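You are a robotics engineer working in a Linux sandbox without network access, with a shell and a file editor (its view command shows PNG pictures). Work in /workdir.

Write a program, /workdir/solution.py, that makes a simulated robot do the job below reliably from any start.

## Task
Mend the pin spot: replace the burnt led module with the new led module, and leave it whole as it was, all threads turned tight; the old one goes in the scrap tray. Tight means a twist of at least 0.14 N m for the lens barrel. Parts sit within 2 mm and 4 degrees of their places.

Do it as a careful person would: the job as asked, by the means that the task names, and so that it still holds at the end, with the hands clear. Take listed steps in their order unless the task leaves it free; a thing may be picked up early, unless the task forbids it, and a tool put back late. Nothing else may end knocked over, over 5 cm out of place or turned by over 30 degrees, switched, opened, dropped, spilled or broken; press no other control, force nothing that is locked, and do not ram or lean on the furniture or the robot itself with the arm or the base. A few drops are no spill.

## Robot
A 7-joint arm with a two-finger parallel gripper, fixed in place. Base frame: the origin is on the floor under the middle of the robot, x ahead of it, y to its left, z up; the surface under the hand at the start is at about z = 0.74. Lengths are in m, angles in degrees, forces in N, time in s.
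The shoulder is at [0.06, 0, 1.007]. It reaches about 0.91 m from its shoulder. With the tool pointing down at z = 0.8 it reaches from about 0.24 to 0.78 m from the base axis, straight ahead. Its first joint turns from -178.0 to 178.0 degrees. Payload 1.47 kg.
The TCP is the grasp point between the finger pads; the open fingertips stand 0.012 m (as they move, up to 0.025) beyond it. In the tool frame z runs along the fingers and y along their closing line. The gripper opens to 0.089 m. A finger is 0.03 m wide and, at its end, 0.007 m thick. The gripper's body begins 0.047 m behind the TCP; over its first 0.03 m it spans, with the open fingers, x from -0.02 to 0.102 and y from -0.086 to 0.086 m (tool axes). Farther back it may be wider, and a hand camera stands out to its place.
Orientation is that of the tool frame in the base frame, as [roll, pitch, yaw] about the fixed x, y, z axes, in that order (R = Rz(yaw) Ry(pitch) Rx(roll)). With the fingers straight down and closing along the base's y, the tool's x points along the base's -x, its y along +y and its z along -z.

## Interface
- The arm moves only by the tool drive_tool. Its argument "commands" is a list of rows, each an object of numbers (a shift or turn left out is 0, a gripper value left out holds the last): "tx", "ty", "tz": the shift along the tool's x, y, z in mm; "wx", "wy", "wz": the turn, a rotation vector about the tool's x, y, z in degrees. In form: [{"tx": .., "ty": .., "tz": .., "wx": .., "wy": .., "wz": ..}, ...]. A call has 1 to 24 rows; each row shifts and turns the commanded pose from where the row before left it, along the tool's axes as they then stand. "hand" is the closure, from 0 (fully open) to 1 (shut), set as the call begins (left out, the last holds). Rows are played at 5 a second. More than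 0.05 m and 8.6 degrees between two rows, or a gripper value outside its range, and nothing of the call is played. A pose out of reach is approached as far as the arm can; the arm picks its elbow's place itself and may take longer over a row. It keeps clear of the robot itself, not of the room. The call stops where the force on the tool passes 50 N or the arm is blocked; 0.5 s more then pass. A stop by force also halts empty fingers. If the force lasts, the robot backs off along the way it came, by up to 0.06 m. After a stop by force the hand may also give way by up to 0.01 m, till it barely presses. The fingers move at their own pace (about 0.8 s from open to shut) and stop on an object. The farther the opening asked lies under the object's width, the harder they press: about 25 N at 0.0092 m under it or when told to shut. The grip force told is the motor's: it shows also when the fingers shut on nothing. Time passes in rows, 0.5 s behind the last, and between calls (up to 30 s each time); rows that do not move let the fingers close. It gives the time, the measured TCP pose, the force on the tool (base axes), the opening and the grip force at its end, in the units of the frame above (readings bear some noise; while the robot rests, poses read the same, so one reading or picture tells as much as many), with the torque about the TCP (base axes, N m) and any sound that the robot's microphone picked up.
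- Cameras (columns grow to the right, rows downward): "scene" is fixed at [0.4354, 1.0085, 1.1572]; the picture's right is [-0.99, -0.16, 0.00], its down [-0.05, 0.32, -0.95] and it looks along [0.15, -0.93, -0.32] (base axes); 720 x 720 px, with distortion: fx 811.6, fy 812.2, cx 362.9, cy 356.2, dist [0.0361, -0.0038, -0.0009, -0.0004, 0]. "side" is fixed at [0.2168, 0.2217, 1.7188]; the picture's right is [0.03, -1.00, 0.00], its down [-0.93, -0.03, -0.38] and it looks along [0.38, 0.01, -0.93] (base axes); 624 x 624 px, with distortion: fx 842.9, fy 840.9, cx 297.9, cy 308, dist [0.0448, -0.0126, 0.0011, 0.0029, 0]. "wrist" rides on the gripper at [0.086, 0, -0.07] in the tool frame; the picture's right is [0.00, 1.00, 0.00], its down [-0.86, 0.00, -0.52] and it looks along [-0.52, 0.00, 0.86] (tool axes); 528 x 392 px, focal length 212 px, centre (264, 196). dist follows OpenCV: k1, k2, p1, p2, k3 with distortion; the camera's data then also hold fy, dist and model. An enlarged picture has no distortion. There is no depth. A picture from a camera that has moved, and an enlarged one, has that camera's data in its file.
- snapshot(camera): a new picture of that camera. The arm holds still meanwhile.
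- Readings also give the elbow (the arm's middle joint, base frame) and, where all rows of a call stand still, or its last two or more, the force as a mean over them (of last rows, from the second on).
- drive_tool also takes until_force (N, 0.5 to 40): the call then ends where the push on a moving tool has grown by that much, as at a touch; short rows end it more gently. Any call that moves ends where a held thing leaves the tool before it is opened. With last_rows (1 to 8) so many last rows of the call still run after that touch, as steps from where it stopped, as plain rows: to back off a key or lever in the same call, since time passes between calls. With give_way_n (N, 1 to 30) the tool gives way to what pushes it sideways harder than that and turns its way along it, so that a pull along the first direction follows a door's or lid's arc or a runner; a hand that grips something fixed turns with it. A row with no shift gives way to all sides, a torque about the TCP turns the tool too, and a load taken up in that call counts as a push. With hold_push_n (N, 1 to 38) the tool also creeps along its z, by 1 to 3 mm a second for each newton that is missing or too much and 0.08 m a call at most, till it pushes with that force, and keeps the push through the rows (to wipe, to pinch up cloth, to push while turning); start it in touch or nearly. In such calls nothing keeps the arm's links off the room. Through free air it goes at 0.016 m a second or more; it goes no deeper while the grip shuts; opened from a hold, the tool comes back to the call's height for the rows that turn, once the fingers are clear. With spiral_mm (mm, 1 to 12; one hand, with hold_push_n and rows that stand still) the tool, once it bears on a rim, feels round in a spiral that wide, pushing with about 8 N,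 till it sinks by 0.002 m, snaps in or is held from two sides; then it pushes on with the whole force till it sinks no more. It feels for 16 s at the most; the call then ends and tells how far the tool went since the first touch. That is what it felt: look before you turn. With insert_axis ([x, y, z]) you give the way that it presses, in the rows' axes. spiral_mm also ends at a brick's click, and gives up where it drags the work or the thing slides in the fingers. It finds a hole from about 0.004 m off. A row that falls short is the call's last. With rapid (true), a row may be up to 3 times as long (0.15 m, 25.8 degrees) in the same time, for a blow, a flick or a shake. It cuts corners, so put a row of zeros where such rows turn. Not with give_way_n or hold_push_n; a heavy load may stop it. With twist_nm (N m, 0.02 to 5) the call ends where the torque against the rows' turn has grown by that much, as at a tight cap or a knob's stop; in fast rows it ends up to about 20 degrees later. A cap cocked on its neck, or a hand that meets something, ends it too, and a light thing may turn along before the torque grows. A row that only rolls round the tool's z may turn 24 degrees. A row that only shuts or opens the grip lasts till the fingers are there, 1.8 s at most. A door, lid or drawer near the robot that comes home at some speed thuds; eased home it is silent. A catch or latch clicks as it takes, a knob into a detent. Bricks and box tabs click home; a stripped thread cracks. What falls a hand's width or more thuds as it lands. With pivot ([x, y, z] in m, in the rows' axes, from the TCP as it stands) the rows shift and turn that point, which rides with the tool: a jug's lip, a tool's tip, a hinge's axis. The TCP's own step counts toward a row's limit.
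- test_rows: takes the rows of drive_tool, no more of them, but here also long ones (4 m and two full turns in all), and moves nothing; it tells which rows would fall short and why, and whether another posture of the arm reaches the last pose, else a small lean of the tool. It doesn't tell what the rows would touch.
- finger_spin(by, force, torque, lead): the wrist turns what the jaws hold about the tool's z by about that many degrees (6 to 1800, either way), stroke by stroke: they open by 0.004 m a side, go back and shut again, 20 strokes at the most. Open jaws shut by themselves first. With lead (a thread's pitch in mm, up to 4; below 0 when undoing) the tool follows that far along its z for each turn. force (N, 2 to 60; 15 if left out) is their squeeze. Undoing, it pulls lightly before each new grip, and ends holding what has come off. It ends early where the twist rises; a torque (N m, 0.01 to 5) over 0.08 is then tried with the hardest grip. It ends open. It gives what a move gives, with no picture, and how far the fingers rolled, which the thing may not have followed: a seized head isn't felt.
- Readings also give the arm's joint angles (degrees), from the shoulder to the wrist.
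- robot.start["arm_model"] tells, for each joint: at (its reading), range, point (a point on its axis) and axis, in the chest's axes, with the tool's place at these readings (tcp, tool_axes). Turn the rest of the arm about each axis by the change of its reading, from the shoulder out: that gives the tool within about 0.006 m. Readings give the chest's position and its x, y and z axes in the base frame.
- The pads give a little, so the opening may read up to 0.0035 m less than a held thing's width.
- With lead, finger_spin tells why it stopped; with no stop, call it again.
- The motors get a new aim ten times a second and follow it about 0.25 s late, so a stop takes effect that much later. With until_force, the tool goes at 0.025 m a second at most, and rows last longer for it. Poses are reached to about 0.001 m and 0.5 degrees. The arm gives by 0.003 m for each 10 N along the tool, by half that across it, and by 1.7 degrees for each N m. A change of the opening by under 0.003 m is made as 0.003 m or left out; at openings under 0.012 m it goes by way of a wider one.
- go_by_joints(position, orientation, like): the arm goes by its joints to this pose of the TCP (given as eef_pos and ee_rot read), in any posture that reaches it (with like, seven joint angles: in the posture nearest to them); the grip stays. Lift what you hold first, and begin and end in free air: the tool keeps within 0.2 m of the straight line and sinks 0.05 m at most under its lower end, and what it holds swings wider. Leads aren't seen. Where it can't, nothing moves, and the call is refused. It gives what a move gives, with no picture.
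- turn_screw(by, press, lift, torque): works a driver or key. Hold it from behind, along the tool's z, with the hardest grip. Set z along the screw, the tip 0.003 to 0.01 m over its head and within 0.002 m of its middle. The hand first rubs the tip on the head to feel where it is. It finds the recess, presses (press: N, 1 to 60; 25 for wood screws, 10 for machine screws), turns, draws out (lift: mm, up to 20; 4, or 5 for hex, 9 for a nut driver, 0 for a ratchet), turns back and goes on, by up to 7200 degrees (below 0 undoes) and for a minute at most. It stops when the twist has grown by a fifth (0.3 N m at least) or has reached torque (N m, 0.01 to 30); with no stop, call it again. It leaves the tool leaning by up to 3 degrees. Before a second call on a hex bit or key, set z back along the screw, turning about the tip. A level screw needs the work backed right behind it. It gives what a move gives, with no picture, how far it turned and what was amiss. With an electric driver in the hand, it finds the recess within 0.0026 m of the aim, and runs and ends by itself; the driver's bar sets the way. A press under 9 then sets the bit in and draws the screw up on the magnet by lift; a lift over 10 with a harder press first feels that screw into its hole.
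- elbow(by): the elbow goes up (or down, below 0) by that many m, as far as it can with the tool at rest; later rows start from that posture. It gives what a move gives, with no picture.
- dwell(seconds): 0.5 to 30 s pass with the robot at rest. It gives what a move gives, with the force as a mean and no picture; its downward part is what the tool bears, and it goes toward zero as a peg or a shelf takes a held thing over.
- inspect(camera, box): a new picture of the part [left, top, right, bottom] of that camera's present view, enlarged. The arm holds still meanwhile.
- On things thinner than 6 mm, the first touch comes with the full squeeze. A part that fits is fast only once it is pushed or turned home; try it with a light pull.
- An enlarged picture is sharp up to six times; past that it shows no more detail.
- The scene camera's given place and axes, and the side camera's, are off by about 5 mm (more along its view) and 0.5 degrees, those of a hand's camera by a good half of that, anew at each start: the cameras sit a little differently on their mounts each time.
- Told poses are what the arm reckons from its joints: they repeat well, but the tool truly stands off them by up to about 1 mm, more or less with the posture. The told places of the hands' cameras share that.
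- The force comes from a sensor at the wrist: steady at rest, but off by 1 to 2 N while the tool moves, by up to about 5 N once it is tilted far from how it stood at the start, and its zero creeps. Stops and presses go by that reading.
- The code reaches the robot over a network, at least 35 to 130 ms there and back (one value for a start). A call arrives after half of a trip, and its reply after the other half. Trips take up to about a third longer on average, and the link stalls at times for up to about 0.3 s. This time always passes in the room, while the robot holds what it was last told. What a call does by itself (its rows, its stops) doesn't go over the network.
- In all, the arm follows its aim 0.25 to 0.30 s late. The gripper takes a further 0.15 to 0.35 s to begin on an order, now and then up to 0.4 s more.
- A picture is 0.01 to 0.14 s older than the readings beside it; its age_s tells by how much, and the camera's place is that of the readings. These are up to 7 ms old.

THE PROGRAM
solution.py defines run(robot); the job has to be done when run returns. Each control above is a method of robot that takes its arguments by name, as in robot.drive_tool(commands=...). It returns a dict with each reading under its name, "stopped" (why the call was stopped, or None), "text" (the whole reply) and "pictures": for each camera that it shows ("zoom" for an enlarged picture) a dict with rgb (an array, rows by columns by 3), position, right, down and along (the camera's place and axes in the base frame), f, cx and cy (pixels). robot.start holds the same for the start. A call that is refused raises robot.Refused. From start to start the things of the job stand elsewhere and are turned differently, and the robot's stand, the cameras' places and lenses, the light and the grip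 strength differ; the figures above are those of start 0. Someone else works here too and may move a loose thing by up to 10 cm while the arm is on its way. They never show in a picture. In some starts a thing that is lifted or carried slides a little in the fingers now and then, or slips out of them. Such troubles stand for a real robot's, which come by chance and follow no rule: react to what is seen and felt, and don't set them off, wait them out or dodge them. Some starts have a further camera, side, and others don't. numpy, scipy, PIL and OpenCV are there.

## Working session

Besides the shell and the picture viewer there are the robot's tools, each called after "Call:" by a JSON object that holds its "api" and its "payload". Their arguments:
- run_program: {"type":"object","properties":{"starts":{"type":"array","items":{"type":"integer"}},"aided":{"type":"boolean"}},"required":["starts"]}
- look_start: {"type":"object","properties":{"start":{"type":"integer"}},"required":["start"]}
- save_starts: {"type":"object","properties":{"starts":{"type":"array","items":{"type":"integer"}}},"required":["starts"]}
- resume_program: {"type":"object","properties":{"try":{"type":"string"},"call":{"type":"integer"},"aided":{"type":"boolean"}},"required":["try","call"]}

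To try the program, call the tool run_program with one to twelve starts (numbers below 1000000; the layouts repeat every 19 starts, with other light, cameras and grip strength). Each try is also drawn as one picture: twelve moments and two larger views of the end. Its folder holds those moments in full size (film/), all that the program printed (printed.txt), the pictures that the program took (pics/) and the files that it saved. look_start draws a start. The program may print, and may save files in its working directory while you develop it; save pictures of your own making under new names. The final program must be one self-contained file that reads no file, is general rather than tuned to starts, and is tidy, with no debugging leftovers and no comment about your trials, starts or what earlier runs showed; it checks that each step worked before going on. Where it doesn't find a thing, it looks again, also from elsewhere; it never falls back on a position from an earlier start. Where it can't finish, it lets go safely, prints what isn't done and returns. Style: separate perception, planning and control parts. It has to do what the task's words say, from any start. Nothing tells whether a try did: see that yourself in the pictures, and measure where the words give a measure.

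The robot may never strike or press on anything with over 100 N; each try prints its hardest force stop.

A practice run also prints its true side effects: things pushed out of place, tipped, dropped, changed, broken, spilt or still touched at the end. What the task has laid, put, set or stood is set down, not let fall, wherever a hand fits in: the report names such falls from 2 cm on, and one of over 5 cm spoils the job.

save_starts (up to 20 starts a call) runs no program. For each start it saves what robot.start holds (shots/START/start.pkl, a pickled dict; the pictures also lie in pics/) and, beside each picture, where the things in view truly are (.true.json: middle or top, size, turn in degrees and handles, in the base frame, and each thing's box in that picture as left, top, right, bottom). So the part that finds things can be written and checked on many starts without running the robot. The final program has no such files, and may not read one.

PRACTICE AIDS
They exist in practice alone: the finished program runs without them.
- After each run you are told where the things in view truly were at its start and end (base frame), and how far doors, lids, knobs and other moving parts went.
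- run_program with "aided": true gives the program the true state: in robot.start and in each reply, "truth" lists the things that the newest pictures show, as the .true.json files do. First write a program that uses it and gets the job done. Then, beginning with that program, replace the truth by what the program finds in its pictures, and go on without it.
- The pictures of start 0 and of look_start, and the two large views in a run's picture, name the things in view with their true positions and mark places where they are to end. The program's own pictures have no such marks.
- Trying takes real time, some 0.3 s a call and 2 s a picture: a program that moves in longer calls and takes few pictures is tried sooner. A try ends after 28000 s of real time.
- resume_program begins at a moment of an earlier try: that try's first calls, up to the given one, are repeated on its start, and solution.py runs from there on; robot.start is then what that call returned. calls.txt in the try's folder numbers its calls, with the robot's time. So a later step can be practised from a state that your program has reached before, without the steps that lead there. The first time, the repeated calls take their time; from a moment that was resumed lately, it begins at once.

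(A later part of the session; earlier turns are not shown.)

```bash
cd /workdir; ls runs/014_start6; awk '/put_together/{p=1} p' runs/014_start6/trace.txt | sed 's/follow_route<//; s/ J \[.*//; s/stopped in row \([0-9]*\): the force on the tool changed.*/STOP\1/' | cut -c1-200 | tail -150
```

```text
calls.txt
film
film.png
log.pkl
pics
printed.txt
solution.py
trace.txt
      TRUE new led module [0.64, 0.251, 0.807] foot 0.8 yaw -76.0 tilt 0
156 insert<put_together 6 {'until_force': 4.0} 249.5 [0.6408, 0.25, 0.824] [-179.8, -0.2, 133.4] F [0.0, -0.6, 0.8] Tz 0.01 w 0.0356 27.6 STOP6
      TRUE new led module [0.64, 0.251, 0.801] foot 0.794 yaw -76.0 tilt 0
157 release<insert<put_together 1 {'hand': 0.47} 250.7 [0.6408, 0.25, 0.824] [-179.8, -0.2, 133.4] F [0.3, -0.5, 0.4] Tz 0.0 w 0.0463 0.0  
158 release<insert<put_together 3  251.9 [0.6404, 0.2495, 0.8411] [-179.8, -0.2, 133.4] F [0.2, -0.5, 0.3] Tz -0.01 w 0.0463 0.0  
159 travel<look_at 4 {'hand': 0.0} 253.4 [0.6406, 0.2501, 0.8523] [180.0, -0.3, 133.4] F [0.3, -0.6, 0.1] Tz 0.0 w 0.0888 0.1  
   FIT 22 check<locate<put_together MODULE_SHAPE q 0.74 [0.6409 0.2498 0.7931] tilt 0.9 off [ 0.2 -0.3 -0.6] rel [-0.7  0.  59.2]
161 travel<survey 12 {'hand': 0.0} 256.6 [0.4489, -0.0009, 1.1093] [179.5, 0.0, 159.9] F [0.2, -0.4, 0.2] Tz 0.0 w 0.0888 0.0  
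163 travel<survey 10 {'hand': 0.0} 259.4 [0.5697, 0.2398, 1.0885] [-179.9, -0.3, 175.0] F [0.3, -0.6, 0.4] Tz 0.01 w 0.0888 0.0  
   MAP 6 lamp [0.6403 0.2502 0.7399] tray [ 0.63   -0.02    0.7399] parts ['lens', 'mounted', 'reflector', 'burnt', 'new'] strays [[0.675, -0.397], [1.078, 0.771], [0.275, -0.46], [1.071, 0.658], [1.0
165 travel<look_at 11 {'hand': 0.0} 263.1 [0.4606, 0.1501, 0.8115] [179.8, 0.2, 130.2] F [0.2, -0.4, 0.4] Tz -0.01 w 0.0888 0.0  
   FIT 23 check<locate<put_together CUP_SHAPE q 0.86 [0.4603 0.1503 0.7402] tilt 0.3 off [ 0.2 -0.  -0. ] rel [ 0.5 -0.3 71.3]
167 travel<pick 3 {'hand': 0.33} 264.7 [0.461, 0.1496, 0.793] [179.9, -0.5, 130.4] F [0.2, -0.5, 0.3] Tz -0.01 w 0.0601 0.0  
168 pick<put_together 5 {'until_force': 5} 266.3 [0.4609, 0.15, 0.7689] [179.9, -0.5, 130.5] F [0.3, -0.5, 0.3] Tz 0.0 w 0.0601 0.0  
169 pick<put_together 1 {'hand': 0.73} 267.7 [0.4608, 0.15, 0.7689] [179.9, -0.5, 130.5] F [0.3, -0.5, 0.3] Tz 0.0 w 0.0428 27.6  
      TRUE reflector cup [0.46, 0.151, 0.753] foot 0.74 yaw -93.0 tilt 0
170 pick<put_together 4 {'until_force': 6} 269.1 [0.4607, 0.1498, 0.7808] [179.9, -0.5, 130.5] F [0.3, -0.5, 0.2] Tz -0.01 w 0.0428 28.2  
      TRUE reflector cup [0.46, 0.151, 0.765] foot 0.752 yaw -93.0 tilt 0
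171 travel<approach 12  272.1 [0.6792, 0.2103, 0.8516] [179.8, -0.1, 133.2] F [0.3, -0.5, 0.0] Tz -0.01 w 0.0428 27.5  
      TRUE reflector cup [0.679, 0.211, 0.836] foot 0.823 yaw -91.0 tilt 0
   FIT 24 sight_lamp<insert<put_together STACK q 0.62 [0.6406 0.2505 0.7399] tilt 0.0 off [0.3 0.3 0. ] rel [ 55.5  -1.  111.8]
173 travel<insert 3  273.6 [0.6411, 0.2504, 0.8439] [179.9, -0.2, 133.6] F [0.3, -0.5, 0.2] Tz 0.0 w 0.0428 27.7  
      TRUE reflector cup [0.641, 0.251, 0.828] foot 0.815 yaw -90.0 tilt 0
   FIT 25 look_at_load<insert<put_together CUP_SHAPE q 0.61 [0.6411 0.2506 0.815 ] tilt 0.1 off [ 0.3  0.  -0.2] rel [ 0.   0.  28.9]
175 insert<put_together 2  274.8 [0.6401, 0.2509, 0.8438] [179.9, -0.2, 133.6] F [0.3, -0.5, 0.3] Tz -0.01 w 0.0428 27.8  
      TRUE reflector cup [0.64, 0.252, 0.828] foot 0.815 yaw -90.0 tilt 0
176 insert<put_together 3  276.0 [0.6404, 0.2506, 0.8388] [179.9, -0.2, 133.5] F [0.1, -0.4, 0.3] Tz 0.0 w 0.0428 27.7  
      TRUE reflector cup [0.64, 0.251, 0.823] foot 0.81 yaw -90.0 tilt 0
177 insert<put_together 6 {'until_force': 4.0} 278.2 [0.641, 0.2505, 0.8328] [179.9, -0.2, 133.5] F [0.3, -0.7, 1.0] Tz 0.01 w 0.0428 27.8 STOP6
      TRUE reflector cup [0.64, 0.251, 0.817] foot 0.804 yaw -90.0 tilt 0
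178 release<insert<put_together 1 {'hand': 0.38} 279.4 [0.641, 0.2505, 0.8328] [179.9, -0.2, 133.5] F [0.2, -0.6, 0.3] Tz 0.01 w 0.0547 0.1  
179 release<insert<put_together 3  280.6 [0.6406, 0.2504, 0.8614] [179.9, -0.2, 133.5] F [0.2, -0.5, 0.3] Tz -0.01 w 0.0547 0.0  
180 travel<look_at 4 {'hand': 0.0} 282.1 [0.6407, 0.2505, 0.8749] [179.9, -0.2, 133.3] F [0.2, -0.5, 0.2] Tz -0.01 w 0.0888 0.0  
   FIT 26 check<locate<put_together CUP_SHAPE q 0.74 [0.6403 0.2509 0.8041] tilt 0.3 off [-0.6  0.3  0.2] rel [ 0.3 -0.1 70.8]
182 travel<survey 12 {'hand': 0.0} 285.3 [0.449, 0.001, 1.1106] [-179.9, -0.1, 159.6] F [0.3, -0.6, 0.3] Tz 0.0 w 0.0888 0.0  
184 travel<survey 10 {'hand': 0.0} 288.0 [0.5702, 0.2408, 1.0905] [-179.8, -0.4, 175.1] F [0.4, -0.6, 0.3] Tz 0.0 w 0.0888 0.0  
   MAP 7 lamp [0.6406 0.2505 0.7399] tray [ 0.63   -0.02    0.7399] parts ['lens', 'mounted', 'burnt', 'new', 'reflector'] strays [[1.079, 0.72], [0.669, -0.395], [1.075, -0.075], [1.033, 0.587], [0.2
186 travel<look_at 13 {'hand': 0.0} 292.1 [0.5658, 0.3904, 0.8046] [-179.8, 0.0, 137.7] F [0.3, -0.5, 0.1] Tz 0.0 w 0.0888 0.0  
   FIT 27 check<locate<put_together LENS_SHAPE q 0.94 [0.5653 0.39   0.7398] tilt 0.1 off [ 0.1 -0.2 -0.1] rel [ 0.1 -0.4 64.8]
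188 travel<pick 3 {'hand': 0.33} 293.8 [0.5653, 0.3906, 0.7865] [179.7, 0.1, 137.7] F [0.3, -0.4, 0.3] Tz 0.0 w 0.0601 0.0  
189 pick<put_together 4 {'until_force': 5} 295.2 [0.5654, 0.3906, 0.7699] [179.7, 0.0, 137.7] F [0.3, -0.5, 0.2] Tz 0.01 w 0.0601 0.1  
190 pick<put_together 1 {'hand': 0.73} 296.6 [0.5653, 0.3906, 0.7699] [179.7, 0.0, 137.7] F [0.3, -0.4, 0.5] Tz 0.0 w 0.044 28.2  
      TRUE mounted lens [0.566, 0.391, 0.75] foot 0.74 yaw -86.0 tilt 0
191 pick<put_together 4 {'until_force': 6} 298.1 [0.565, 0.3905, 0.7823] [179.7, 0.0, 137.7] F [0.5, -0.5, 0.0] Tz -0.01 w 0.044 28.0  
      TRUE mounted lens [0.565, 0.391, 0.763] foot 0.752 yaw -86.0 tilt 0
192 travel<approach 12  301.2 [0.6791, 0.2113, 0.8743] [-180.0, -0.2, 133.4] F [0.2, -0.5, -0.1] Tz -0.01 w 0.044 28.4  
      TRUE mounted lens [0.679, 0.211, 0.854] foot 0.844 yaw -90.0 tilt 1
   FIT 28 sight_lamp<insert<put_together STACK q 0.45 [0.6409 0.251  0.7399] tilt 0.0 off [0.3 0.5 0. ] rel [ 54.6  -0.4 134.6]
194 travel<insert 4  302.8 [0.6407, 0.2515, 0.8677] [179.8, 0.1, 133.3] F [0.4, -0.5, 0.1] Tz -0.01 w 0.044 28.1  
      TRUE mounted lens [0.641, 0.252, 0.848] foot 0.838 yaw -90.0 tilt 0
   FIT 29 look_at_load<insert<put_together LENS_SHAPE q 0.84 [0.6411 0.2511 0.8374] tilt 0.2 off [ 0.5  0.3 -0.2] rel [-0.5 -0.  30.3]
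196 insert<put_together 2  304.0 [0.6409, 0.2514, 0.8679] [179.8, 0.1, 133.2] F [0.5, -0.6, 0.0] Tz -0.01 w 0.044 27.6  
197 insert<put_together 3  305.3 [0.6406, 0.2517, 0.862] [179.8, 0.1, 133.2] F [0.4, -0.5, -0.1] Tz -0.01 w 0.044 28.1  
      TRUE mounted lens [0.641, 0.252, 0.842] foot 0.832 yaw -90.0 tilt 0
198 insert<put_together 8 {'until_force': 4.0} 307.5 [0.641, 0.2513, 0.8537] [179.7, 0.1, 133.3] F [-0.9, -1.0, 3.1] Tz 0.0 w 0.044 28.1  
      TRUE reflector cup [0.641, 0.251, 0.817] foot 0.804 yaw -90.0 tilt 0
      TRUE mounted lens [0.641, 0.252, 0.834] foot 0.824 yaw -90.0 tilt 0
199 release<insert<put_together 1 {'hand': 0.38} 308.5 [0.6406, 0.2514, 0.8519] [-179.8, 0.3, 133.3] F [0.5, -0.5, 0.2] Tz 0.0 w 0.0547 0.0  
      TRUE reflector cup [0.64, 0.251, 0.817] foot 0.804 yaw -90.0 tilt 0
      TRUE mounted lens [0.641, 0.251, 0.834] foot 0.824 yaw -90.0 tilt 0
200 release<insert<put_together 3  309.7 [0.6406, 0.2518, 0.8756] [-179.9, 0.3, 133.3] F [0.3, -0.5, 0.1] Tz -0.01 w 0.0547 0.0  
201 travel<look_at 4 {'hand': 0.0} 311.2 [0.6415, 0.2512, 0.8889] [-179.8, 0.0, 133.3] F [0.4, -0.6, 0.2] Tz 0.0 w 0.0888 0.0  
   FIT 30 check<locate<put_together LENS_SHAPE q 0.91 [0.6414 0.2509 0.8234] tilt 0.1 off [-0.1 -0.  -0. ] rel [-0.1 -0.  65.5]
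203 travel<survey 12 {'hand': 0.0} 314.5 [0.4505, -0.0002, 1.1104] [180.0, 0.0, 160.0] F [0.5, -0.6, 0.1] Tz -0.01 w 0.0883 0.2  
205 travel<survey 10 {'hand': 0.0} 317.3 [0.5703, 0.2398, 1.0902] [179.9, -0.3, 175.5] F [0.3, -0.4, 0.0] Tz 0.0 w 0.0883 0.1  
   MAP 8 lamp [0.6409 0.251  0.7399] tray [ 0.63   -0.02    0.7399] parts ['lens', 'burnt', 'new', 'reflector', 'mounted'] strays [[0.676, -0.392], [0.268, -0.46], [1.033, 0.592], [1.071, 0.792], [0.7
207 travel<look_at 11 {'hand': 0.0} 321.2 [0.4908, 0.255, 0.8415] [179.9, -0.2, 130.3] F [0.2, -0.3, 0.1] Tz -0.01 w 0.0888 0.1  
   FIT 31 check<locate<put_together BARREL_SHAPE q 0.86 [0.4903 0.255  0.7399] tilt 0.2 off [-0.1  0.2  0.2] rel [ -0.1  -0.6 101.6]
209 travel<pick 4 {'hand': 0.21} 323.0 [0.4908, 0.2547, 0.8211] [180.0, -0.2, 130.8] F [0.6, -0.7, 0.2] Tz 0.01 w 0.0696 0.0  
210 pick<put_together 9 {'until_force': 5} 325.4 [0.4902, 0.2548, 0.781] [180.0, -0.2, 130.8] F [0.4, -0.7, 0.2] Tz 0.0 w 0.0696 0.0  
211 pick<put_together 1 {'hand': 0.62} 326.6 [0.4908, 0.2545, 0.7808] [-180.0, -0.2, 130.6] F [-0.3, -0.9, 0.5] Tz 0.0 w 0.0528 27.7  
      TRUE lens barrel [0.491, 0.255, 0.768] foot 0.74 yaw -91.0 tilt 0
212 pick<put_together 4 {'until_force': 6} 328.0 [0.4906, 0.2545, 0.7924] [-180.0, -0.2, 130.6] F [0.2, -0.5, -0.9] Tz 0.01 w 0.0528 28.0  
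      TRUE lens barrel [0.49, 0.255, 0.779] foot 0.752 yaw -91.0 tilt 0
213 travel<approach 14  331.5 [0.6794, 0.2102, 0.9001] [-179.7, 0.0, 133.1] F [0.1, -0.6, -0.9] Tz 0.0 w 0.0528 27.7  
      TRUE lens barrel [0.679, 0.211, 0.887] foot 0.859 yaw -89.0 tilt 0
   FIT 32 sight_lamp<insert<put_together STACK q 0.70 [0.6414 0.2515 0.7399] tilt 0.0 off [0.5 0.5 0. ] rel [ 56.1   1.4 160.2]
215 travel<insert 3  332.9 [0.6415, 0.2518, 0.8932] [179.9, 0.4, 133.5] F [0.4, -0.7, -0.9] Tz 0.0 w 0.0528 27.4  
      TRUE lens barrel [0.641, 0.252, 0.88] foot 0.852 yaw -88.0 tilt 1
   FIT 33 look_at_load<insert<put_together BARREL_SHAPE q 0.72 [0.6418 0.2516 0.8521] tilt 0.4 off [ 0.5 -0.3 -0.2] rel [-0.   0.  41.1]
217 insert<put_together 2  334.1 [0.6418, 0.2515, 0.893] [180.0, 0.4, 133.5] F [0.3, -0.7, -0.9] Tz 0.0 w 0.0528 27.7  
218 insert<put_together 3  335.3 [0.642, 0.2515, 0.8871] [-179.8, -0.1, 133.5] F [0.3, -0.4, -0.7] Tz 0.0 w 0.0528 28.1  
      TRUE lens barrel [0.642, 0.252, 0.874] foot 0.846 yaw -88.0 tilt 0
219 insert<put_together 18 {'until_force': 4.0} 339.6 [0.6407, 0.2506, 0.8389] [-179.6, -0.2, 133.5] F [-1.6, -2.5, 1.3] Tz 0.02 w 0.0519 27.8 STOP18
      TRUE reflector cup [0.641, 0.251, 0.817] foot 0.804 yaw -91.0 tilt 0
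      TRUE mounted lens [0.641, 0.252, 0.834] foot 0.824 yaw -90.0 tilt 0
      TRUE lens barrel [0.64, 0.251, 0.825] foot 0.797 yaw -91.0 tilt 0
      TRUE pin spot body [0.64, 0.251, 0.769] foot 0.74 yaw -90.0 tilt 0
220 release<insert<put_together 1 {'hand': 0.27} 340.8 [0.6418, 0.2512, 0.8389] [-180.0, -0.4, 133.5] F [0.2, -0.6, 0.0] Tz 0.0 w 0.0648 0.2  
221 release<insert<put_together 4  342.2 [0.6413, 0.2512, 0.8838] [179.9, -0.4, 133.5] F [0.4, -0.4, 0.0] Tz 0.0 w 0.0648 0.2  
222 travel<look_at 4 {'hand': 0.0} 343.7 [0.6412, 0.2504, 0.8986] [179.8, 0.0, 133.0] F [0.3, -0.6, 0.1] Tz 0.0 w 0.0888 0.2  
   FIT 34 check<locate<put_together BARREL_SHAPE q 0.81 [0.6405 0.2502 0.7967] tilt 0.1 off [ 0.  -0.3 -1.1] rel [  0.4  -1.  101.9]
224 travel<look_at 2 {'hand': 0.0} 344.9 [0.6411, 0.2507, 0.8973] [179.8, 0.0, 133.0] F [0.2, -0.7, 0.1] Tz 0.0 w 0.0888 0.0  
   FIT 35 check<locate<screw_tight BARREL_SHAPE q 0.82 [0.6405 0.2505 0.7966] tilt 0.1 off [-0.   0.3 -0.1] rel [  0.3  -0.9 100.7]
226 travel<take_barrel 13 {'hand': 0.24} 348.3 [0.6414, 0.2507, 0.8776] [179.9, 0.2, -176.6] F [0.4, -0.6, 0.2] Tz 0.0 w 0.0676 0.0  
227 take_barrel<screw_tight 9 {'until_force': 5} 350.8 [0.6411, 0.2503, 0.8371] [179.9, 0.2, -176.6] F [0.5, -0.6, 0.3] Tz 0.01 w 0.0676 0.0  
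228 turn_barrel<screw_tight 1 {'hand': 0.62} 352.2 [0.6411, 0.2503, 0.8371] [179.9, 0.2, -176.6] F [0.2, -0.5, 0.5] Tz 0.02 w 0.0536 28.0  
229 turn_barrel<screw_tight 8 {'twist_nm': 0.12} 354.4 [0.6399, 0.2498, 0.8364] [179.8, 0.1, 63.3] F [-3.6, -3.3, 1.2] Tz 0.03 w 0.0536 27.7  
      TRUE lens barrel [0.64, 0.251, 0.824] foot 0.796 yaw 149.0 tilt 0
230 turn_back<screw_tight 11 {'hand': 0.26} 358.4 [0.641, 0.2504, 0.8366] [180.0, 0.4, -176.4] F [0.3, -0.7, 0.2] Tz 0.0 w 0.0659 0.1  
231 turn_barrel<screw_tight 1 {'hand': 0.62} 359.8 [0.6409, 0.2504, 0.8365] [179.9, 0.4, -176.4] F [0.3, -0.4, 1.1] Tz 0.01 w 0.0536 27.8  
232 turn_barrel<screw_tight 8 {'twist_nm': 0.12} 362.0 [0.64, 0.2497, 0.8358] [179.9, 0.1, 63.1] F [-4.0, -2.7, 3.4] Tz 0.02 w 0.0536 28.0  
      TRUE lens barrel [0.64, 0.251, 0.823] foot 0.796 yaw 28.0 tilt 0
233 turn_back<screw_tight 11 {'hand': 0.26} 365.8 [0.6409, 0.2511, 0.8358] [179.9, 0.3, -176.7] F [0.4, -0.5, 0.2] Tz 0.0 w 0.0659 0.1  
234 turn_barrel<screw_tight 1 {'hand': 0.62} 367.0 [0.641, 0.2503, 0.8354] [179.9, 0.3, -176.8] F [-0.1, -2.4, 0.8] Tz -0.01 w 0.0536 27.7  
      TRUE pin spot body [0.64, 0.25, 0.769] foot 0.74 yaw -90.0 tilt 0
235 turn_barrel<screw_tight 8 {'twist_nm': 0.12} 369.2 [0.64, 0.2497, 0.8351] [179.9, 0.2, 63.3] F [-2.8, -3.3, 0.8] Tz 0.01 w 0.0536 27.6  
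      TRUE pin spot body [0.64, 0.251, 0.769] foot 0.74 yaw -90.0 tilt 0
236 turn_back<screw_tight 11 {'hand': 0.26} 372.9 [0.6409, 0.2515, 0.8348] [179.9, 0.2, -176.5] F [0.3, -0.2, 0.3] Tz 0.0 w 0.0659 0.0  
237 turn_barrel<screw_tight 1 {'hand': 0.62} 374.3 [0.6411, 0.2505, 0.8351] [179.9, 0.2, -176.7] F [0.4, -2.5, 1.1] Tz -0.02 w 0.0536 27.8  
      TRUE lens barrel [0.64, 0.25, 0.823] foot 0.795 yaw -93.0 tilt 0
      TRUE pin spot body [0.64, 0.25, 0.769] foot 0.74 yaw -90.0 tilt 0
238 turn_barrel<screw_tight 8 {'twist_nm': 0.12} 376.5 [0.64, 0.2497, 0.8344] [179.9, 0.0, 63.0] F [-3.3, -3.4, 2.9] Tz 0.03 w 0.0536 28.3  
      TRUE lens barrel [0.64, 0.25, 0.822] foot 0.794 yaw 147.0 tilt 0
239 turn_back<screw_tight 11 {'hand': 0.26} 380.2 [0.6409, 0.2505, 0.834] [180.0, 0.4, -176.3] F [0.2, -0.7, 0.2] Tz 0.0 w 0.0659 0.1  
240 turn_barrel<screw_tight 1 {'hand': 0.62} 381.6 [0.6409, 0.2504, 0.8342] [180.0, 0.4, -176.4] F [0.3, -0.8, 0.6] Tz 0.0 w 0.0536 28.2  
241 turn_barrel<screw_tight 8 {'twist_nm': 0.12} 383.8 [0.6398, 0.2497, 0.8335] [179.9, 0.1, 63.0] F [-4.0, -3.1, 2.8] Tz 0.03 w 0.0536 27.8  
      TRUE lens barrel [0.64, 0.25, 0.821] foot 0.794 yaw 26.0 tilt 0
242 turn_back<screw_tight 11 {'hand': 0.26} 387.2 [0.6404, 0.2515, 0.8332] [180.0, 0.4, -176.4] F [0.2, -0.6, -0.2] Tz 0.0 w 0.0659 0.1  
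243 turn_barrel<screw_tight 1 {'hand': 0.62} 388.6 [0.641, 0.2503, 0.8333] [-179.9, 0.4, -176.7] F [0.2, -2.2, 0.5] Tz -0.02 w 0.0536 27.6  
244 turn_barrel<screw_tight 8 {'twist_nm': 0.12} 390.9 [0.64, 0.2497, 0.8327] [-180.0, 0.1, 63.1] F [-3.9, -3.3, 2.7] Tz 0.03 w 0.0536 27.2  
245 turn_back<screw_tight 11 {'hand': 0.26} 394.5 [0.6409, 0.2506, 0.8323] [-179.9, 0.4, -176.4] F [0.6, -0.8, 0.2] Tz 0.0 w 0.0657 0.0  
246 turn_barrel<screw_tight 1 {'hand': 0.62} 395.9 [0.641, 0.2504, 0.8323] [-179.9, 0.4, -176.5] F [0.3, -1.2, 0.5] Tz 0.01 w 0.0536 27.4  
247 turn_barrel<screw_tight 8 {'twist_nm': 0.12} 398.1 [0.64, 0.2495, 0.8318] [180.0, 0.1, 63.3] F [-2.9, -2.6, 0.9] Tz 0.0 w 0.0532 28.1  
      TRUE lens barrel [0.64, 0.25, 0.82] foot 0.792 yaw 145.0 tilt 0
248 turn_back<screw_tight 11 {'hand': 0.26} 401.8 [0.6412, 0.2509, 0.8313] [-180.0, 0.3, -176.7] F [0.6, -0.6, 0.0] Tz 0.0 w 0.0657 0.1  
249 turn_barrel<screw_tight 1 {'hand': 0.62} 403.2 [0.6411, 0.2505, 0.8314] [-179.9, 0.3, -176.6] F [0.2, -1.5, 0.4] Tz 0.01 w 0.0532 28.3  
250 turn_barrel<screw_tight 8 {'twist_nm': 0.12} 405.4 [0.6402, 0.2498, 0.8309] [-180.0, 0.1, 62.9] F [-3.6, -3.3, 0.6] Tz 0.03 w 0.0532 28.1  
      TRUE lens barrel [0.64, 0.25, 0.819] foot 0.792 yaw 24.0 tilt 0
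251 turn_back<screw_tight 11 {'hand': 0.26} 409.1 [0.6412, 0.2511, 0.8309] [180.0, 0.2, -176.3] F [0.6, -0.4, 0.0] Tz 0.0 w 0.0657 0.0  
252 turn_barrel<screw_tight 1 {'hand': 0.62} 410.5 [0.6414, 0.2504, 0.8309] [-180.0, 0.2, -176.5] F [0.3, -1.1, 0.3] Tz -0.01 w 0.0532 28.2  
253 turn_barrel<screw_tight 8 {'twist_nm': 0.12} 412.7 [0.64, 0.2493, 0.8305] [180.0, 0.1, 80.3] F [0.9, -1.0, 1.1] Tz -0.15 w 0.0532 27.6 stopped in row 8: the torque grew by the amount asked; the co
254 turn_back<screw_tight 11 {'hand': 0.26} 415.9 [0.6404, 0.2507, 0.8305] [-179.9, 0.1, -176.3] F [0.2, -0.5, 0.0] Tz 0.0 w 0.0657 0.1  
255 tighten<screw_tight 1 {'hand': 0.62} 417.4 [0.6405, 0.2503, 0.8308] [-179.9, 0.1, -176.4] F [0.4, -1.1, 0.5] Tz 0.01 w 0.0536 28.3  
256 tighten<screw_tight 2  418.4 [0.6405, 0.2503, 0.8308] [-179.9, 0.1, -179.0] F [0.7, -0.8, -0.1] Tz 0.21 w 0.0536 27.3  
257 tighten<screw_tight 2  419.5 [0.6405, 0.2503, 0.8307] [-179.9, 0.1, 177.8] F [0.4, -0.9, -0.3] Tz 0.21 w 0.0536 27.6  
258 tighten<screw_tight 2  420.6 [0.6405, 0.2503, 0.8307] [-179.9, 0.1, 175.1] F [0.5, -0.9, 0.1] Tz 0.24 w 0.0536 27.5  
259 tighten<screw_tight 2  421.6 [0.6405, 0.2503, 0.8307] [-179.9, 0.1, 172.2] F [0.5, -0.8, 0.0] Tz 0.23 w 0.0536 28.0  
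260 tighten<screw_tight 2  422.6 [0.6408, 0.2502, 0.8308] [180.0, 0.1, 168.8] F [1.1, -0.6, -0.1] Tz 0.16 w 0.0532 27.5  
261 tighten<screw_tight 2  423.6 [0.6406, 0.2502, 0.8308] [-179.9, 0.1, 165.8] F [0.0, -0.9, 0.2] Tz 0.04 w 0.0528 28.1  
262 tighten<screw_tight 2  424.6 [0.6407, 0.2502, 0.8309] [180.0, 0.1, 163.5] F [0.4, -1.2, 0.0] Tz 0.53 w 0.0519 27.7  
263 leave_barrel<screw_tight 1 {'hand': 0.24} 426.1 [0.6407, 0.2502, 0.8309] [180.0, 0.1, 162.5] F [0.2, -0.6, 0.1] Tz 0.0 w 0.0676 0.1  
264 leave_barrel<screw_tight 4  427.5 [0.6406, 0.2502, 0.8806] [180.0, 0.1, 162.5] F [0.2, -0.4, -0.1] Tz 0.01 w 0.0676 0.0  
265 travel<look_at 8 {'hand': 0.0} 430.1 [0.6418, 0.2511, 0.8924] [-180.0, 0.1, 133.6] F [0.3, -0.5, -0.1] Tz 0.01 w 0.0888 0.1  
   FIT 36 check<locate<screw_tight BARREL_SHAPE q 0.79 [0.6401 0.2503 0.791 ] tilt 0.2 off [-1.3 -1.2  0.1] rel [  0.7  -1.8 101.4]
PRINT The pin spot is mended and the burnt led module is in the scrap tray.
267 withdraw 1 {'hand': 0.0} 431.1 [0.6418, 0.251, 0.8923] [-180.0, 0.1, 133.6] F [0.3, -0.4, -0.1] Tz 0.0 w 0.0888 0.0  
268 withdraw 8 {'until_force': 8} 433.3 [0.6415, 0.2513, 0.9313] [-180.0, 0.1, 133.6] F [0.2, -0.4, -0.1] Tz 0.0 w 0.0888 0.0  
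269 travel<withdraw 12 {'hand': 0.0} 436.5 [0.4507, -0.0004, 1.1103] [-179.9, 0.1, 160.1] F [0.3, -0.3, 0.2] Tz 0.0 w 0.0888 0.0  
cpu 15.709297751
```

View /workdir/runs/014_start0/film.png

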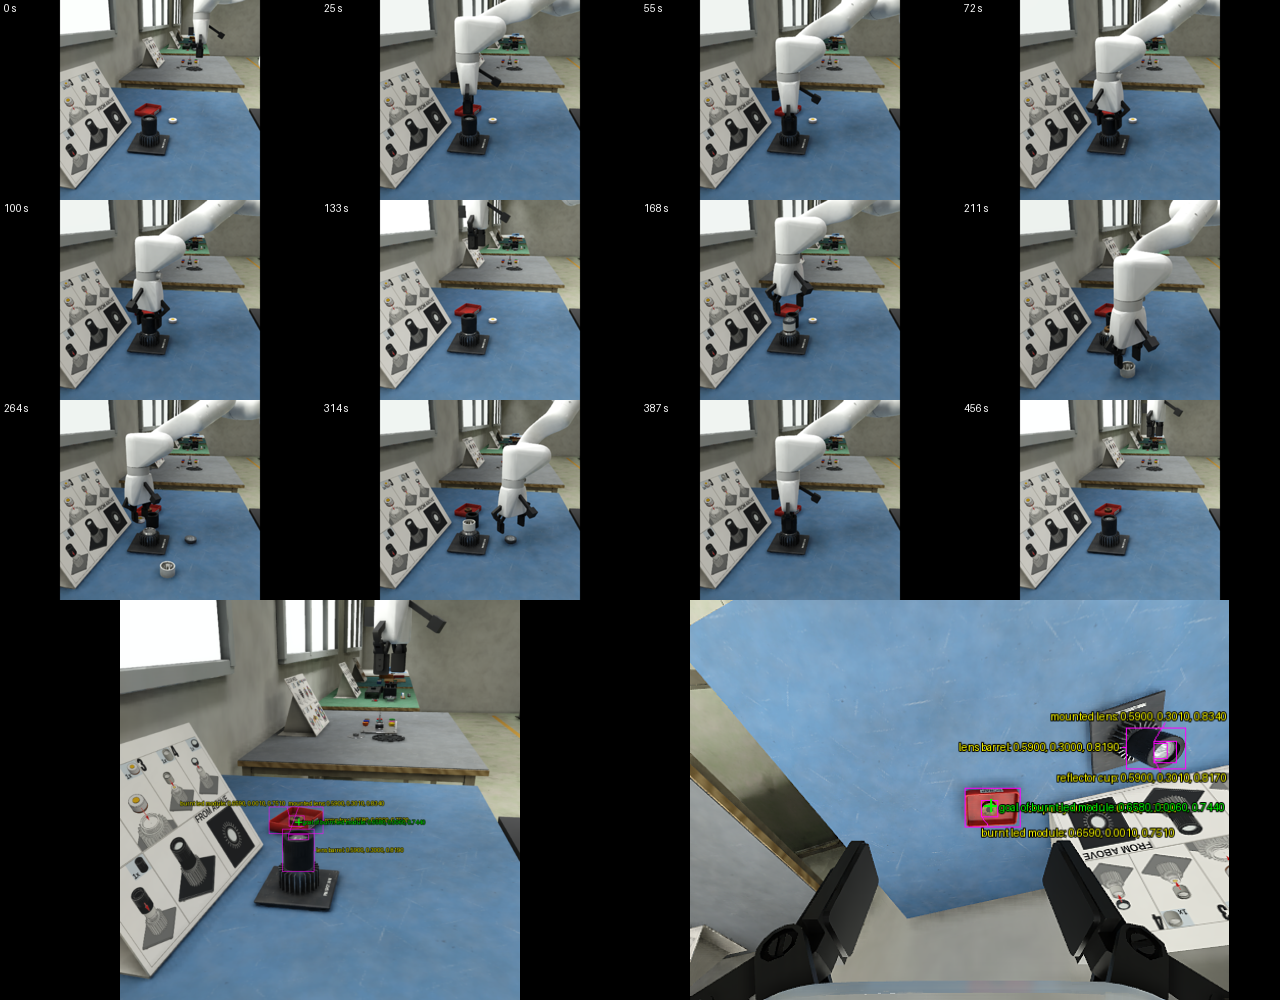

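```bash
cd /workdir; for r in 014_start6 014_start1 014_start0 014_start12; do echo $r; grep -E "MAP 1 |FIT.*(check<locate<(take|scrap|put|screw|uns)|sight|look_at_load<insert)|TRUE pin spot body|release<insert.*hand|nudge|spiral|hold_push" runs/$r/trace.txt | awk '/FIT/{ if ($0 ~ /\[0.[4-7][0-9]* +-?0.[0-9]* +0.7(39|4)[0-9 ]*\] tilt/ && $0 !~ /sight/) next} {print}' | sed 's/ J \[.*//; s/ F \[.*//; s/tray.*//' | cut -c1-150 | uniq | head -34; done
```

```text
014_start6
      TRUE pin spot body [0.64, 0.25, 0.769] foot 0.74 yaw -90.0 tilt 0
   FIT 6 check<locate<unscrew BARREL_SHAPE q 0.79 [0.6399 0.2505 0.7909] tilt 0.3 off [-0.1  0.3  0. ] rel [ -0.1   0.3 101. ]
   MAP 1 lamp [0.64   0.2501 0.7399] 
   FIT 7 check<locate<take_apart BARREL_SHAPE q 0.81 [0.6405 0.2504 0.7964] tilt 0.1 off [ 0.5  0.3 -0.5] rel [  0.3   1.  100.7]
   FIT 10 check<locate<take_apart LENS_SHAPE q 0.95 [0.6402 0.25   0.8233] tilt 0.2 off [ 0.2 -0.1 -0.6] rel [-0.2  0.4 65.5]
   FIT 13 check<locate<take_apart CUP_SHAPE q 0.78 [0.64   0.25   0.8039] tilt 0.3 off [ 0.  -0.1 -0. ] rel [ 0.2  0.  71.3]
   FIT 16 check<locate<scrap_burnt_module MODULE_SHAPE q 0.74 [0.6401 0.2496 0.7933] tilt 0.1 off [ 0.1 -0.5 -0.6] rel [-0.7 -0.3 59.6]
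   FIT 18 check<locate<scrap_burnt_module MODULE_SHAPE q 0.87 [ 0.6294 -0.0194  0.7435] tilt 0.1 off [-1.2  0.3 -0.4] rel [ 1.4 -0.4 59.5]
   FIT 20 sight_lamp<insert<put_together BODY_SHAPE q 0.55 [0.6403 0.2502 0.7399] tilt 0.0 off [0.4 0.1 0. ] rel [ 54.7   0.4 101.9]
   FIT 21 look_at_load<insert<put_together MODULE_SHAPE q 0.79 [0.6401 0.2498 0.8051] tilt 0.5 off [ 0.2 -0.4 -0.5] rel [ 0.1  0.1 30.3]
157 release<insert<put_together 1 {'hand': 0.47} 250.7 [0.6408, 0.25, 0.824] [-179.8, -0.2, 133.4]
   FIT 22 check<locate<put_together MODULE_SHAPE q 0.74 [0.6409 0.2498 0.7931] tilt 0.9 off [ 0.2 -0.3 -0.6] rel [-0.7  0.  59.2]
   FIT 24 sight_lamp<insert<put_together STACK q 0.62 [0.6406 0.2505 0.7399] tilt 0.0 off [0.3 0.3 0. ] rel [ 55.5  -1.  111.8]
   FIT 25 look_at_load<insert<put_together CUP_SHAPE q 0.61 [0.6411 0.2506 0.815 ] tilt 0.1 off [ 0.3  0.  -0.2] rel [ 0.   0.  28.9]
178 release<insert<put_together 1 {'hand': 0.38} 279.4 [0.641, 0.2505, 0.8328] [179.9, -0.2, 133.5]
   FIT 26 check<locate<put_together CUP_SHAPE q 0.74 [0.6403 0.2509 0.8041] tilt 0.3 off [-0.6  0.3  0.2] rel [ 0.3 -0.1 70.8]
   FIT 28 sight_lamp<insert<put_together STACK q 0.45 [0.6409 0.251  0.7399] tilt 0.0 off [0.3 0.5 0. ] rel [ 54.6  -0.4 134.6]
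   FIT 29 look_at_load<insert<put_together LENS_SHAPE q 0.84 [0.6411 0.2511 0.8374] tilt 0.2 off [ 0.5  0.3 -0.2] rel [-0.5 -0.  30.3]
199 release<insert<put_together 1 {'hand': 0.38} 308.5 [0.6406, 0.2514, 0.8519] [-179.8, 0.3, 133.3]
   FIT 30 check<locate<put_together LENS_SHAPE q 0.91 [0.6414 0.2509 0.8234] tilt 0.1 off [-0.1 -0.  -0. ] rel [-0.1 -0.  65.5]
   FIT 32 sight_lamp<insert<put_together STACK q 0.70 [0.6414 0.2515 0.7399] tilt 0.0 off [0.5 0.5 0. ] rel [ 56.1   1.4 160.2]
   FIT 33 look_at_load<insert<put_together BARREL_SHAPE q 0.72 [0.6418 0.2516 0.8521] tilt 0.4 off [ 0.5 -0.3 -0.2] rel [-0.   0.  41.1]
      TRUE pin spot body [0.64, 0.251, 0.769] foot 0.74 yaw -90.0 tilt 0
220 release<insert<put_together 1 {'hand': 0.27} 340.8 [0.6418, 0.2512, 0.8389] [-180.0, -0.4, 133.5]
   FIT 34 check<locate<put_together BARREL_SHAPE q 0.81 [0.6405 0.2502 0.7967] tilt 0.1 off [ 0.  -0.3 -1.1] rel [  0.4  -1.  101.9]
   FIT 35 check<locate<screw_tight BARREL_SHAPE q 0.82 [0.6405 0.2505 0.7966] tilt 0.1 off [-0.   0.3 -0.1] rel [  0.3  -0.9 100.7]
      TRUE pin spot body [0.64, 0.25, 0.769] foot 0.74 yaw -90.0 tilt 0
      TRUE pin spot body [0.64, 0.251, 0.769] foot 0.74 yaw -90.0 tilt 0
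      TRUE pin spot body [0.64, 0.25, 0.769] foot 0.74 yaw -90.0 tilt 0
   FIT 36 check<locate<screw_tight BARREL_SHAPE q 0.79 [0.6401 0.2503 0.791 ] tilt 0.2 off [-1.3 -1.2  0.1] rel [  0.7  -1.8 101.4]
014_start1
      TRUE pin spot body [0.64, 0.15, 0.769] foot 0.74 yaw -90.0 tilt 0
   FIT 6 check<locate<unscrew BARREL_SHAPE q 0.79 [0.6403 0.1496 0.791 ] tilt 0.1 off [0.2 0.1 0.1] rel [ -0.3   0.3 100. ]
   MAP 1 lamp [0.6401 0.1495 0.7399] 
   FIT 7 check<locate<take_apart BARREL_SHAPE q 0.82 [0.6405 0.1492 0.7967] tilt 0.2 off [ 0.3 -0.3 -0.2] rel [ -0.7   0.4 100.6]
   FIT 10 check<locate<take_apart LENS_SHAPE q 0.94 [0.6405 0.1491 0.8234] tilt 0.2 off [ 0.3 -0.4 -0.5] rel [ 0.7  0.  64.9]
   FIT 13 check<locate<take_apart CUP_SHAPE q 0.80 [0.6402 0.1495 0.8044] tilt 0.4 off [ 0.1 -0.   0.5] rel [ 1.  -0.3 70.2]
   FIT 16 check<locate<scrap_burnt_module MODULE_SHAPE q 0.72 [0.6408 0.1493 0.7934] tilt 0.5 off [ 0.7 -0.2 -0.5] rel [ 0.7  0.5 59.6]
   FIT 18 check<locate<scrap_burnt_module MODULE_SHAPE q 0.88 [ 0.7095 -0.04    0.7436] tilt 0.3 off [-0.4  0.1 -0.4] rel [-0.1 -0.5 59.4]
   FIT 19 check<locate<put_together MODULE_SHAPE q 0.90 [ 0.5829 -0.0323  0.7402] tilt 0.2 off [ 0.2  0.1 -0.5] rel [ 0.4  0.4 59.3]
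   FIT 20 sight_lamp<insert<put_together BODY_SHAPE q 0.52 [0.64   0.1495 0.7399] tilt 0.0 off [-0.1  0.   0. ] rel [ 56.   -0.1 103. ]
   FIT 21 look_at_load<insert<put_together MODULE_SHAPE q 0.79 [0.6405 0.1489 0.8055] tilt 0.8 off [ 0.4 -0.5 -0.3] rel [ 0.4 -0.1 30.7]
157 release<insert<put_together 1 {'hand': 0.47} 249.9 [0.6412, 0.1491, 0.8247] [-179.9, -0.4, 134.5]
   FIT 22 check<locate<put_together MODULE_SHAPE q 0.74 [0.6407 0.1493 0.794 ] tilt 0.3 off [ 0.1 -0.1  0. ] rel [-0.  -0.3 59.3]
   FIT 24 sight_lamp<insert<put_together STACK q 0.62 [0.6406 0.1496 0.7399] tilt 0.0 off [0.7 0.1 0. ] rel [ 54.8   1.4 111.4]
   FIT 25 look_at_load<insert<put_together CUP_SHAPE q 0.63 [0.6399 0.149  0.8155] tilt 0.3 off [ 0.2 -0.8 -0.1] rel [-0.4 -0.  28.8]
178 release<insert<put_together 1 {'hand': 0.38} 279.1 [0.6409, 0.1497, 0.8328] [-180.0, -0.1, 134.7]
   FIT 26 check<locate<put_together CUP_SHAPE q 0.75 [0.6405 0.1501 0.8042] tilt 0.1 off [-0.7  0.5  0.2] rel [ 0.9  0.2 70.7]
   FIT 28 sight_lamp<insert<put_together STACK q 0.49 [0.6407 0.1499 0.7399] tilt 0.0 off [0.  0.3 0. ] rel [ 55.6   0.1 135.6]
   FIT 29 look_at_load<insert<put_together LENS_SHAPE q 0.86 [0.6409 0.1496 0.8377] tilt 0.7 off [-0.  -0.5 -0.1] rel [-0.1 -0.2 30.9]
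199 release<insert<put_together 1 {'hand': 0.38} 307.7 [0.6407, 0.1507, 0.8549] [-180.0, -0.2, 134.7]
   FIT 30 check<locate<put_together LENS_SHAPE q 0.93 [0.641  0.1503 0.8237] tilt 0.3 off [-0.6 -0.1 -0.2] rel [ 0.1  0.4 65.7]
   FIT 32 sight_lamp<insert<put_together STACK q 0.71 [0.6408 0.1506 0.7399] tilt 0.0 off [0.1 0.7 0. ] rel [ 55.7  -0.2 159.3]
   FIT 33 look_at_load<insert<put_together BARREL_SHAPE q 0.68 [0.6418 0.1517 0.8517] tilt 0.0 off [ 0.8  0.4 -0.1] rel [ 0.2 -0.2 39.8]
      TRUE pin spot body [0.64, 0.151, 0.769] foot 0.74 yaw -90.0 tilt 0
220 release<insert<put_together 1 {'hand': 0.27} 339.2 [0.6415, 0.1505, 0.8375] [179.8, -0.2, 134.3]
   FIT 34 check<locate<put_together BARREL_SHAPE q 0.80 [0.6409 0.15   0.797 ] tilt 0.2 off [ 0.   0.5 -0.7] rel [  0.   -0.2 102.1]
   FIT 35 check<locate<screw_tight BARREL_SHAPE q 0.80 [0.6405 0.1498 0.797 ] tilt 0.1 off [-0.3 -0.2  0.1] rel [ -0.   -0.1 101. ]
   FIT 36 check<locate<screw_tight BARREL_SHAPE q 0.78 [0.6403 0.1499 0.7909] tilt 0.1 off [-0.5 -0.7  0. ] rel [  0.5  -0.8 100.9]
014_start0
      TRUE pin spot body [0.59, 0.3, 0.769] foot 0.74 yaw -90.0 tilt 0
   FIT 6 check<locate<unscrew BARREL_SHAPE q 0.81 [0.59   0.3001 0.7909] tilt 0.1 off [0.  0.1 0.1] rel [ -0.   -0.6 100.5]
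   MAP 1 lamp [0.5899 0.3001 0.7398] 
   FIT 7 check<locate<take_apart BARREL_SHAPE q 0.82 [0.5901 0.3    0.7965] tilt 0.1 off [ 0.2 -0.1 -0.3] rel [  1.   -0.  100.4]
   FIT 10 check<locate<take_apart LENS_SHAPE q 0.93 [0.59   0.2995 0.8232] tilt 0.1 off [ 0.1 -0.6 -0.6] rel [-0.6 -0.9 65.7]
   FIT 13 check<locate<take_apart CUP_SHAPE q 0.84 [0.5901 0.2997 0.8035] tilt 0.1 off [ 0.2 -0.4 -0.3] rel [-0.9 -0.  71.2]
   FIT 16 check<locate<scrap_burnt_module MODULE_SHAPE q 0.77 [0.5902 0.2993 0.793 ] tilt 0.3 off [ 0.3 -0.8 -0.8] rel [-0.1  0.1 59.2]
   FIT 20 sight_lamp<insert<put_together BODY_SHAPE q 0.63 [0.5904 0.2998 0.7398] tilt 0.0 off [ 0.4 -0.2  0. ] rel [ 54.8  -0.3 102.1]
   FIT 21 look_at_load<insert<put_together MODULE_SHAPE q 0.83 [0.5908 0.3002 0.805 ] tilt 0.6 off [ 0.6  0.1 -0.4] rel [-0.3 -0.1 30.2]
162 release<insert<put_together 1 {'hand': 0.47} 271.1 [0.5906, 0.3002, 0.8237] [-179.9, -0.6, 139.4]
   FIT 22 check<locate<put_together MODULE_SHAPE q 0.77 [0.5902 0.3004 0.7934] tilt 0.2 off [-0.3  0.2 -0.1] rel [-0.   0.4 59.1]
   FIT 24 sight_lamp<insert<put_together STACK q 0.64 [0.5903 0.3003 0.7398] tilt 0.0 off [-0.1  0.4  0. ] rel [ 56.5   1.3 112.2]
   FIT 25 look_at_load<insert<put_together CUP_SHAPE q 0.69 [0.5905 0.2991 0.8154] tilt 0.3 off [ 0.6 -0.8 -0.4] rel [-0.4 -0.1 29.3]
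183 release<insert<put_together 1 {'hand': 0.38} 300.9 [0.5905, 0.3004, 0.8328] [-179.9, 0.1, 139.4]
   FIT 26 check<locate<put_together CUP_SHAPE q 0.79 [0.5908 0.3004 0.8037] tilt 0.2 off [-0.   0.3  0.1] rel [-0.5  0.1 71. ]
   FIT 28 sight_lamp<insert<put_together STACK q 0.64 [0.5903 0.3003 0.7398] tilt 0.0 off [ 0. -0.  0.] rel [ 56.3  -0.5 135.7]
   FIT 29 look_at_load<insert<put_together LENS_SHAPE q 0.87 [0.591  0.2993 0.838 ] tilt 0.2 off [ 0.4 -0.1  0.2] rel [ 0.4 -0.  30.3]
204 release<insert<put_together 1 {'hand': 0.38} 330.6 [0.5909, 0.3001, 0.8538] [179.9, 0.1, 139.6]
   FIT 30 check<locate<put_together LENS_SHAPE q 0.93 [0.5903 0.3002 0.8233] tilt 0.1 off [-0.3 -0.2 -0.2] rel [-0.2  0.5 65.4]
   FIT 32 sight_lamp<insert<put_together STACK q 0.79 [0.5904 0.3003 0.7398] tilt 0.0 off [0.1 0.  0. ] rel [ 55.3   0.4 160. ]
   FIT 33 look_at_load<insert<put_together BARREL_SHAPE q 0.79 [0.5905 0.2992 0.8513] tilt 0.4 off [ 0.2 -0.4  0. ] rel [-0.1 -0.2 40.3]
225 release<insert<put_together 1 {'hand': 0.27} 362.5 [0.5902, 0.3002, 0.8369] [-179.9, -0.3, 139.5]
   FIT 34 check<locate<put_together BARREL_SHAPE q 0.82 [0.59   0.2999 0.7966] tilt 0.1 off [ 0.1 -0.1 -0. ] rel [ -0.4  -0.4 101. ]
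   FIT 35 check<locate<screw_tight BARREL_SHAPE q 0.82 [0.5901 0.2999 0.7966] tilt 0.1 off [0.1 0.  0. ] rel [ -0.4  -0.4 101. ]
   FIT 36 check<locate<screw_tight BARREL_SHAPE q 0.80 [0.5901 0.3    0.7908] tilt 0.1 off [-0.3 -0.3 -0. ] rel [  0.4  -0.9 100.8]
014_start12
      TRUE pin spot body [0.69, 0.1, 0.769] foot 0.74 yaw -90.0 tilt 0
   FIT 6 check<locate<unscrew BARREL_SHAPE q 0.73 [0.6899 0.1006 0.7906] tilt 0.2 off [ 0.   0.4 -0.2] rel [  0.    0.7 101.3]
   MAP 1 lamp [0.6899 0.1002 0.7398] 
   FIT 7 check<locate<take_apart BARREL_SHAPE q 0.74 [0.6897 0.1    0.7962] tilt 0.2 off [-0.3 -0.3 -0.6] rel [  0.7   0.9 102.2]
   FIT 10 check<locate<take_apart LENS_SHAPE q 0.85 [0.6903 0.0997 0.8227] tilt 0.6 off [ 0.4 -0.5 -1.1] rel [-0.6 -0.9 65.7]
   FIT 13 check<locate<take_apart CUP_SHAPE q 0.75 [0.6899 0.0999 0.8043] tilt 0.2 off [ 0.  -0.3  0.5] rel [ 0.6 -0.1 71. ]
   FIT 16 check<locate<scrap_burnt_module MODULE_SHAPE q 0.68 [0.6902 0.0996 0.7927] tilt 0.6 off [ 0.3 -0.6 -1.1] rel [-0.2  0.3 59.6]
   FIT 18 check<locate<scrap_burnt_module MODULE_SHAPE q 0.84 [ 0.6049 -0.0403  0.7432] tilt 0.5 off [ 0.  -0.2 -0.8] rel [ 0.6  0.5 59.2]
   FIT 19 check<locate<put_together MODULE_SHAPE q 0.90 [ 0.7502 -0.061   0.74  ] tilt 0.1 off [-0.  -0.2 -0.5] rel [ 0.  -0.7 59.5]
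   FIT 20 sight_lamp<insert<put_together BODY_SHAPE q 0.54 [0.6899 0.1004 0.7398] tilt 0.0 off [-0.   0.1  0. ] rel [ 54.9   0.3 103. ]
   FIT 21 look_at_load<insert<put_together MODULE_SHAPE q 0.79 [0.6899 0.1007 0.8051] tilt 0.4 off [ 0.2 -0.2 -0.2] rel [-0.2 -0.  30.3]
162 release<insert<put_together 1 {'hand': 0.47} 263.2 [0.6904, 0.1, 0.8244] [179.7, -0.7, 139.2]
   FIT 22 check<locate<put_together MODULE_SHAPE q 0.72 [0.6908 0.0996 0.7934] tilt 1.0 off [ 0.4 -0.7 -0.8] rel [-1.   0.1 59.5]
   FIT 24 sight_lamp<insert<put_together STACK q 0.53 [0.6903 0.1002 0.7398] tilt 0.0 off [ 0.4 -0.2  0. ] rel [ 53.5  -1.1 111. ]
   FIT 25 look_at_load<insert<put_together CUP_SHAPE q 0.59 [0.6907 0.1003 0.8148] tilt 0.8 off [ 0.6  0.1 -0.2] rel [-1.2 -0.1 28.4]
183 release<insert<put_together 1 {'hand': 0.38} 292.8 [0.6901, 0.1004, 0.8321] [-179.9, -1.1, 139.1]
   FIT 26 check<locate<put_together CUP_SHAPE q 0.70 [0.6904 0.1003 0.804 ] tilt 0.2 off [-0.2  0.4  0.3] rel [-0.1  0.8 71. ]
   FIT 29 sight_lamp<insert<put_together STACK q 0.46 [0.6904 0.1006 0.7398] tilt 0.0 off [0.1 0.4 0. ] rel [ 55.6   0.8 135.3]
   FIT 30 look_at_load<insert<put_together LENS_SHAPE q 0.78 [0.6906 0.1008 0.8379] tilt 0.6 off [ 0.8  0.  -0.1] rel [-0.6  0.1 30.4]
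218 release<insert<put_together 1 {'hand': 0.38} 349.4 [0.6895, 0.1008, 0.8519] [-179.9, -0.1, 139.1]
   FIT 31 check<locate<put_together LENS_SHAPE q 0.84 [0.6909 0.1002 0.8232] tilt 0.3 off [ 0.   0.  -0.4] rel [ 0.  -0.1 65. ]
   FIT 33 sight_lamp<insert<put_together STACK q 0.61 [0.6906 0.1005 0.7398] tilt 0.0 off [ 0.3 -0.1  0. ] rel [ 56.2  -0.8 159.1]
   FIT 34 look_at_load<insert<put_together BARREL_SHAPE q 0.62 [0.6905 0.1012 0.8512] tilt 0.5 off [0.2 0.6 0.4] rel [ 0.6  0.1 40. ]
239 release<insert<put_together 1 {'hand': 0.27} 381.7 [0.6917, 0.1007, 0.837] [-180.0, 0.6, 139.2]
   FIT 35 check<locate<put_together BARREL_SHAPE q 0.77 [0.6901 0.1002 0.7966] tilt 0.2 off [-0.2 -0.2 -0.4] rel [ -0.1  -0.6 101.6]
   FIT 36 check<locate<screw_tight BARREL_SHAPE q 0.76 [0.6902 0.1002 0.7967] tilt 0.1 off [0. 0. 0.] rel [ -0.   -0.5 101.4]
      TRUE pin spot body [0.69, 0.101, 0.769] foot 0.74 yaw -90.0 tilt 0
   FIT 37 check<locate<screw_tight BARREL_SHAPE q 0.75 [0.6903 0.1002 0.7907] tilt 0.3 off [-0.4 -0.3 -0.1] rel [ -0.2  -0.4 101.2]
```

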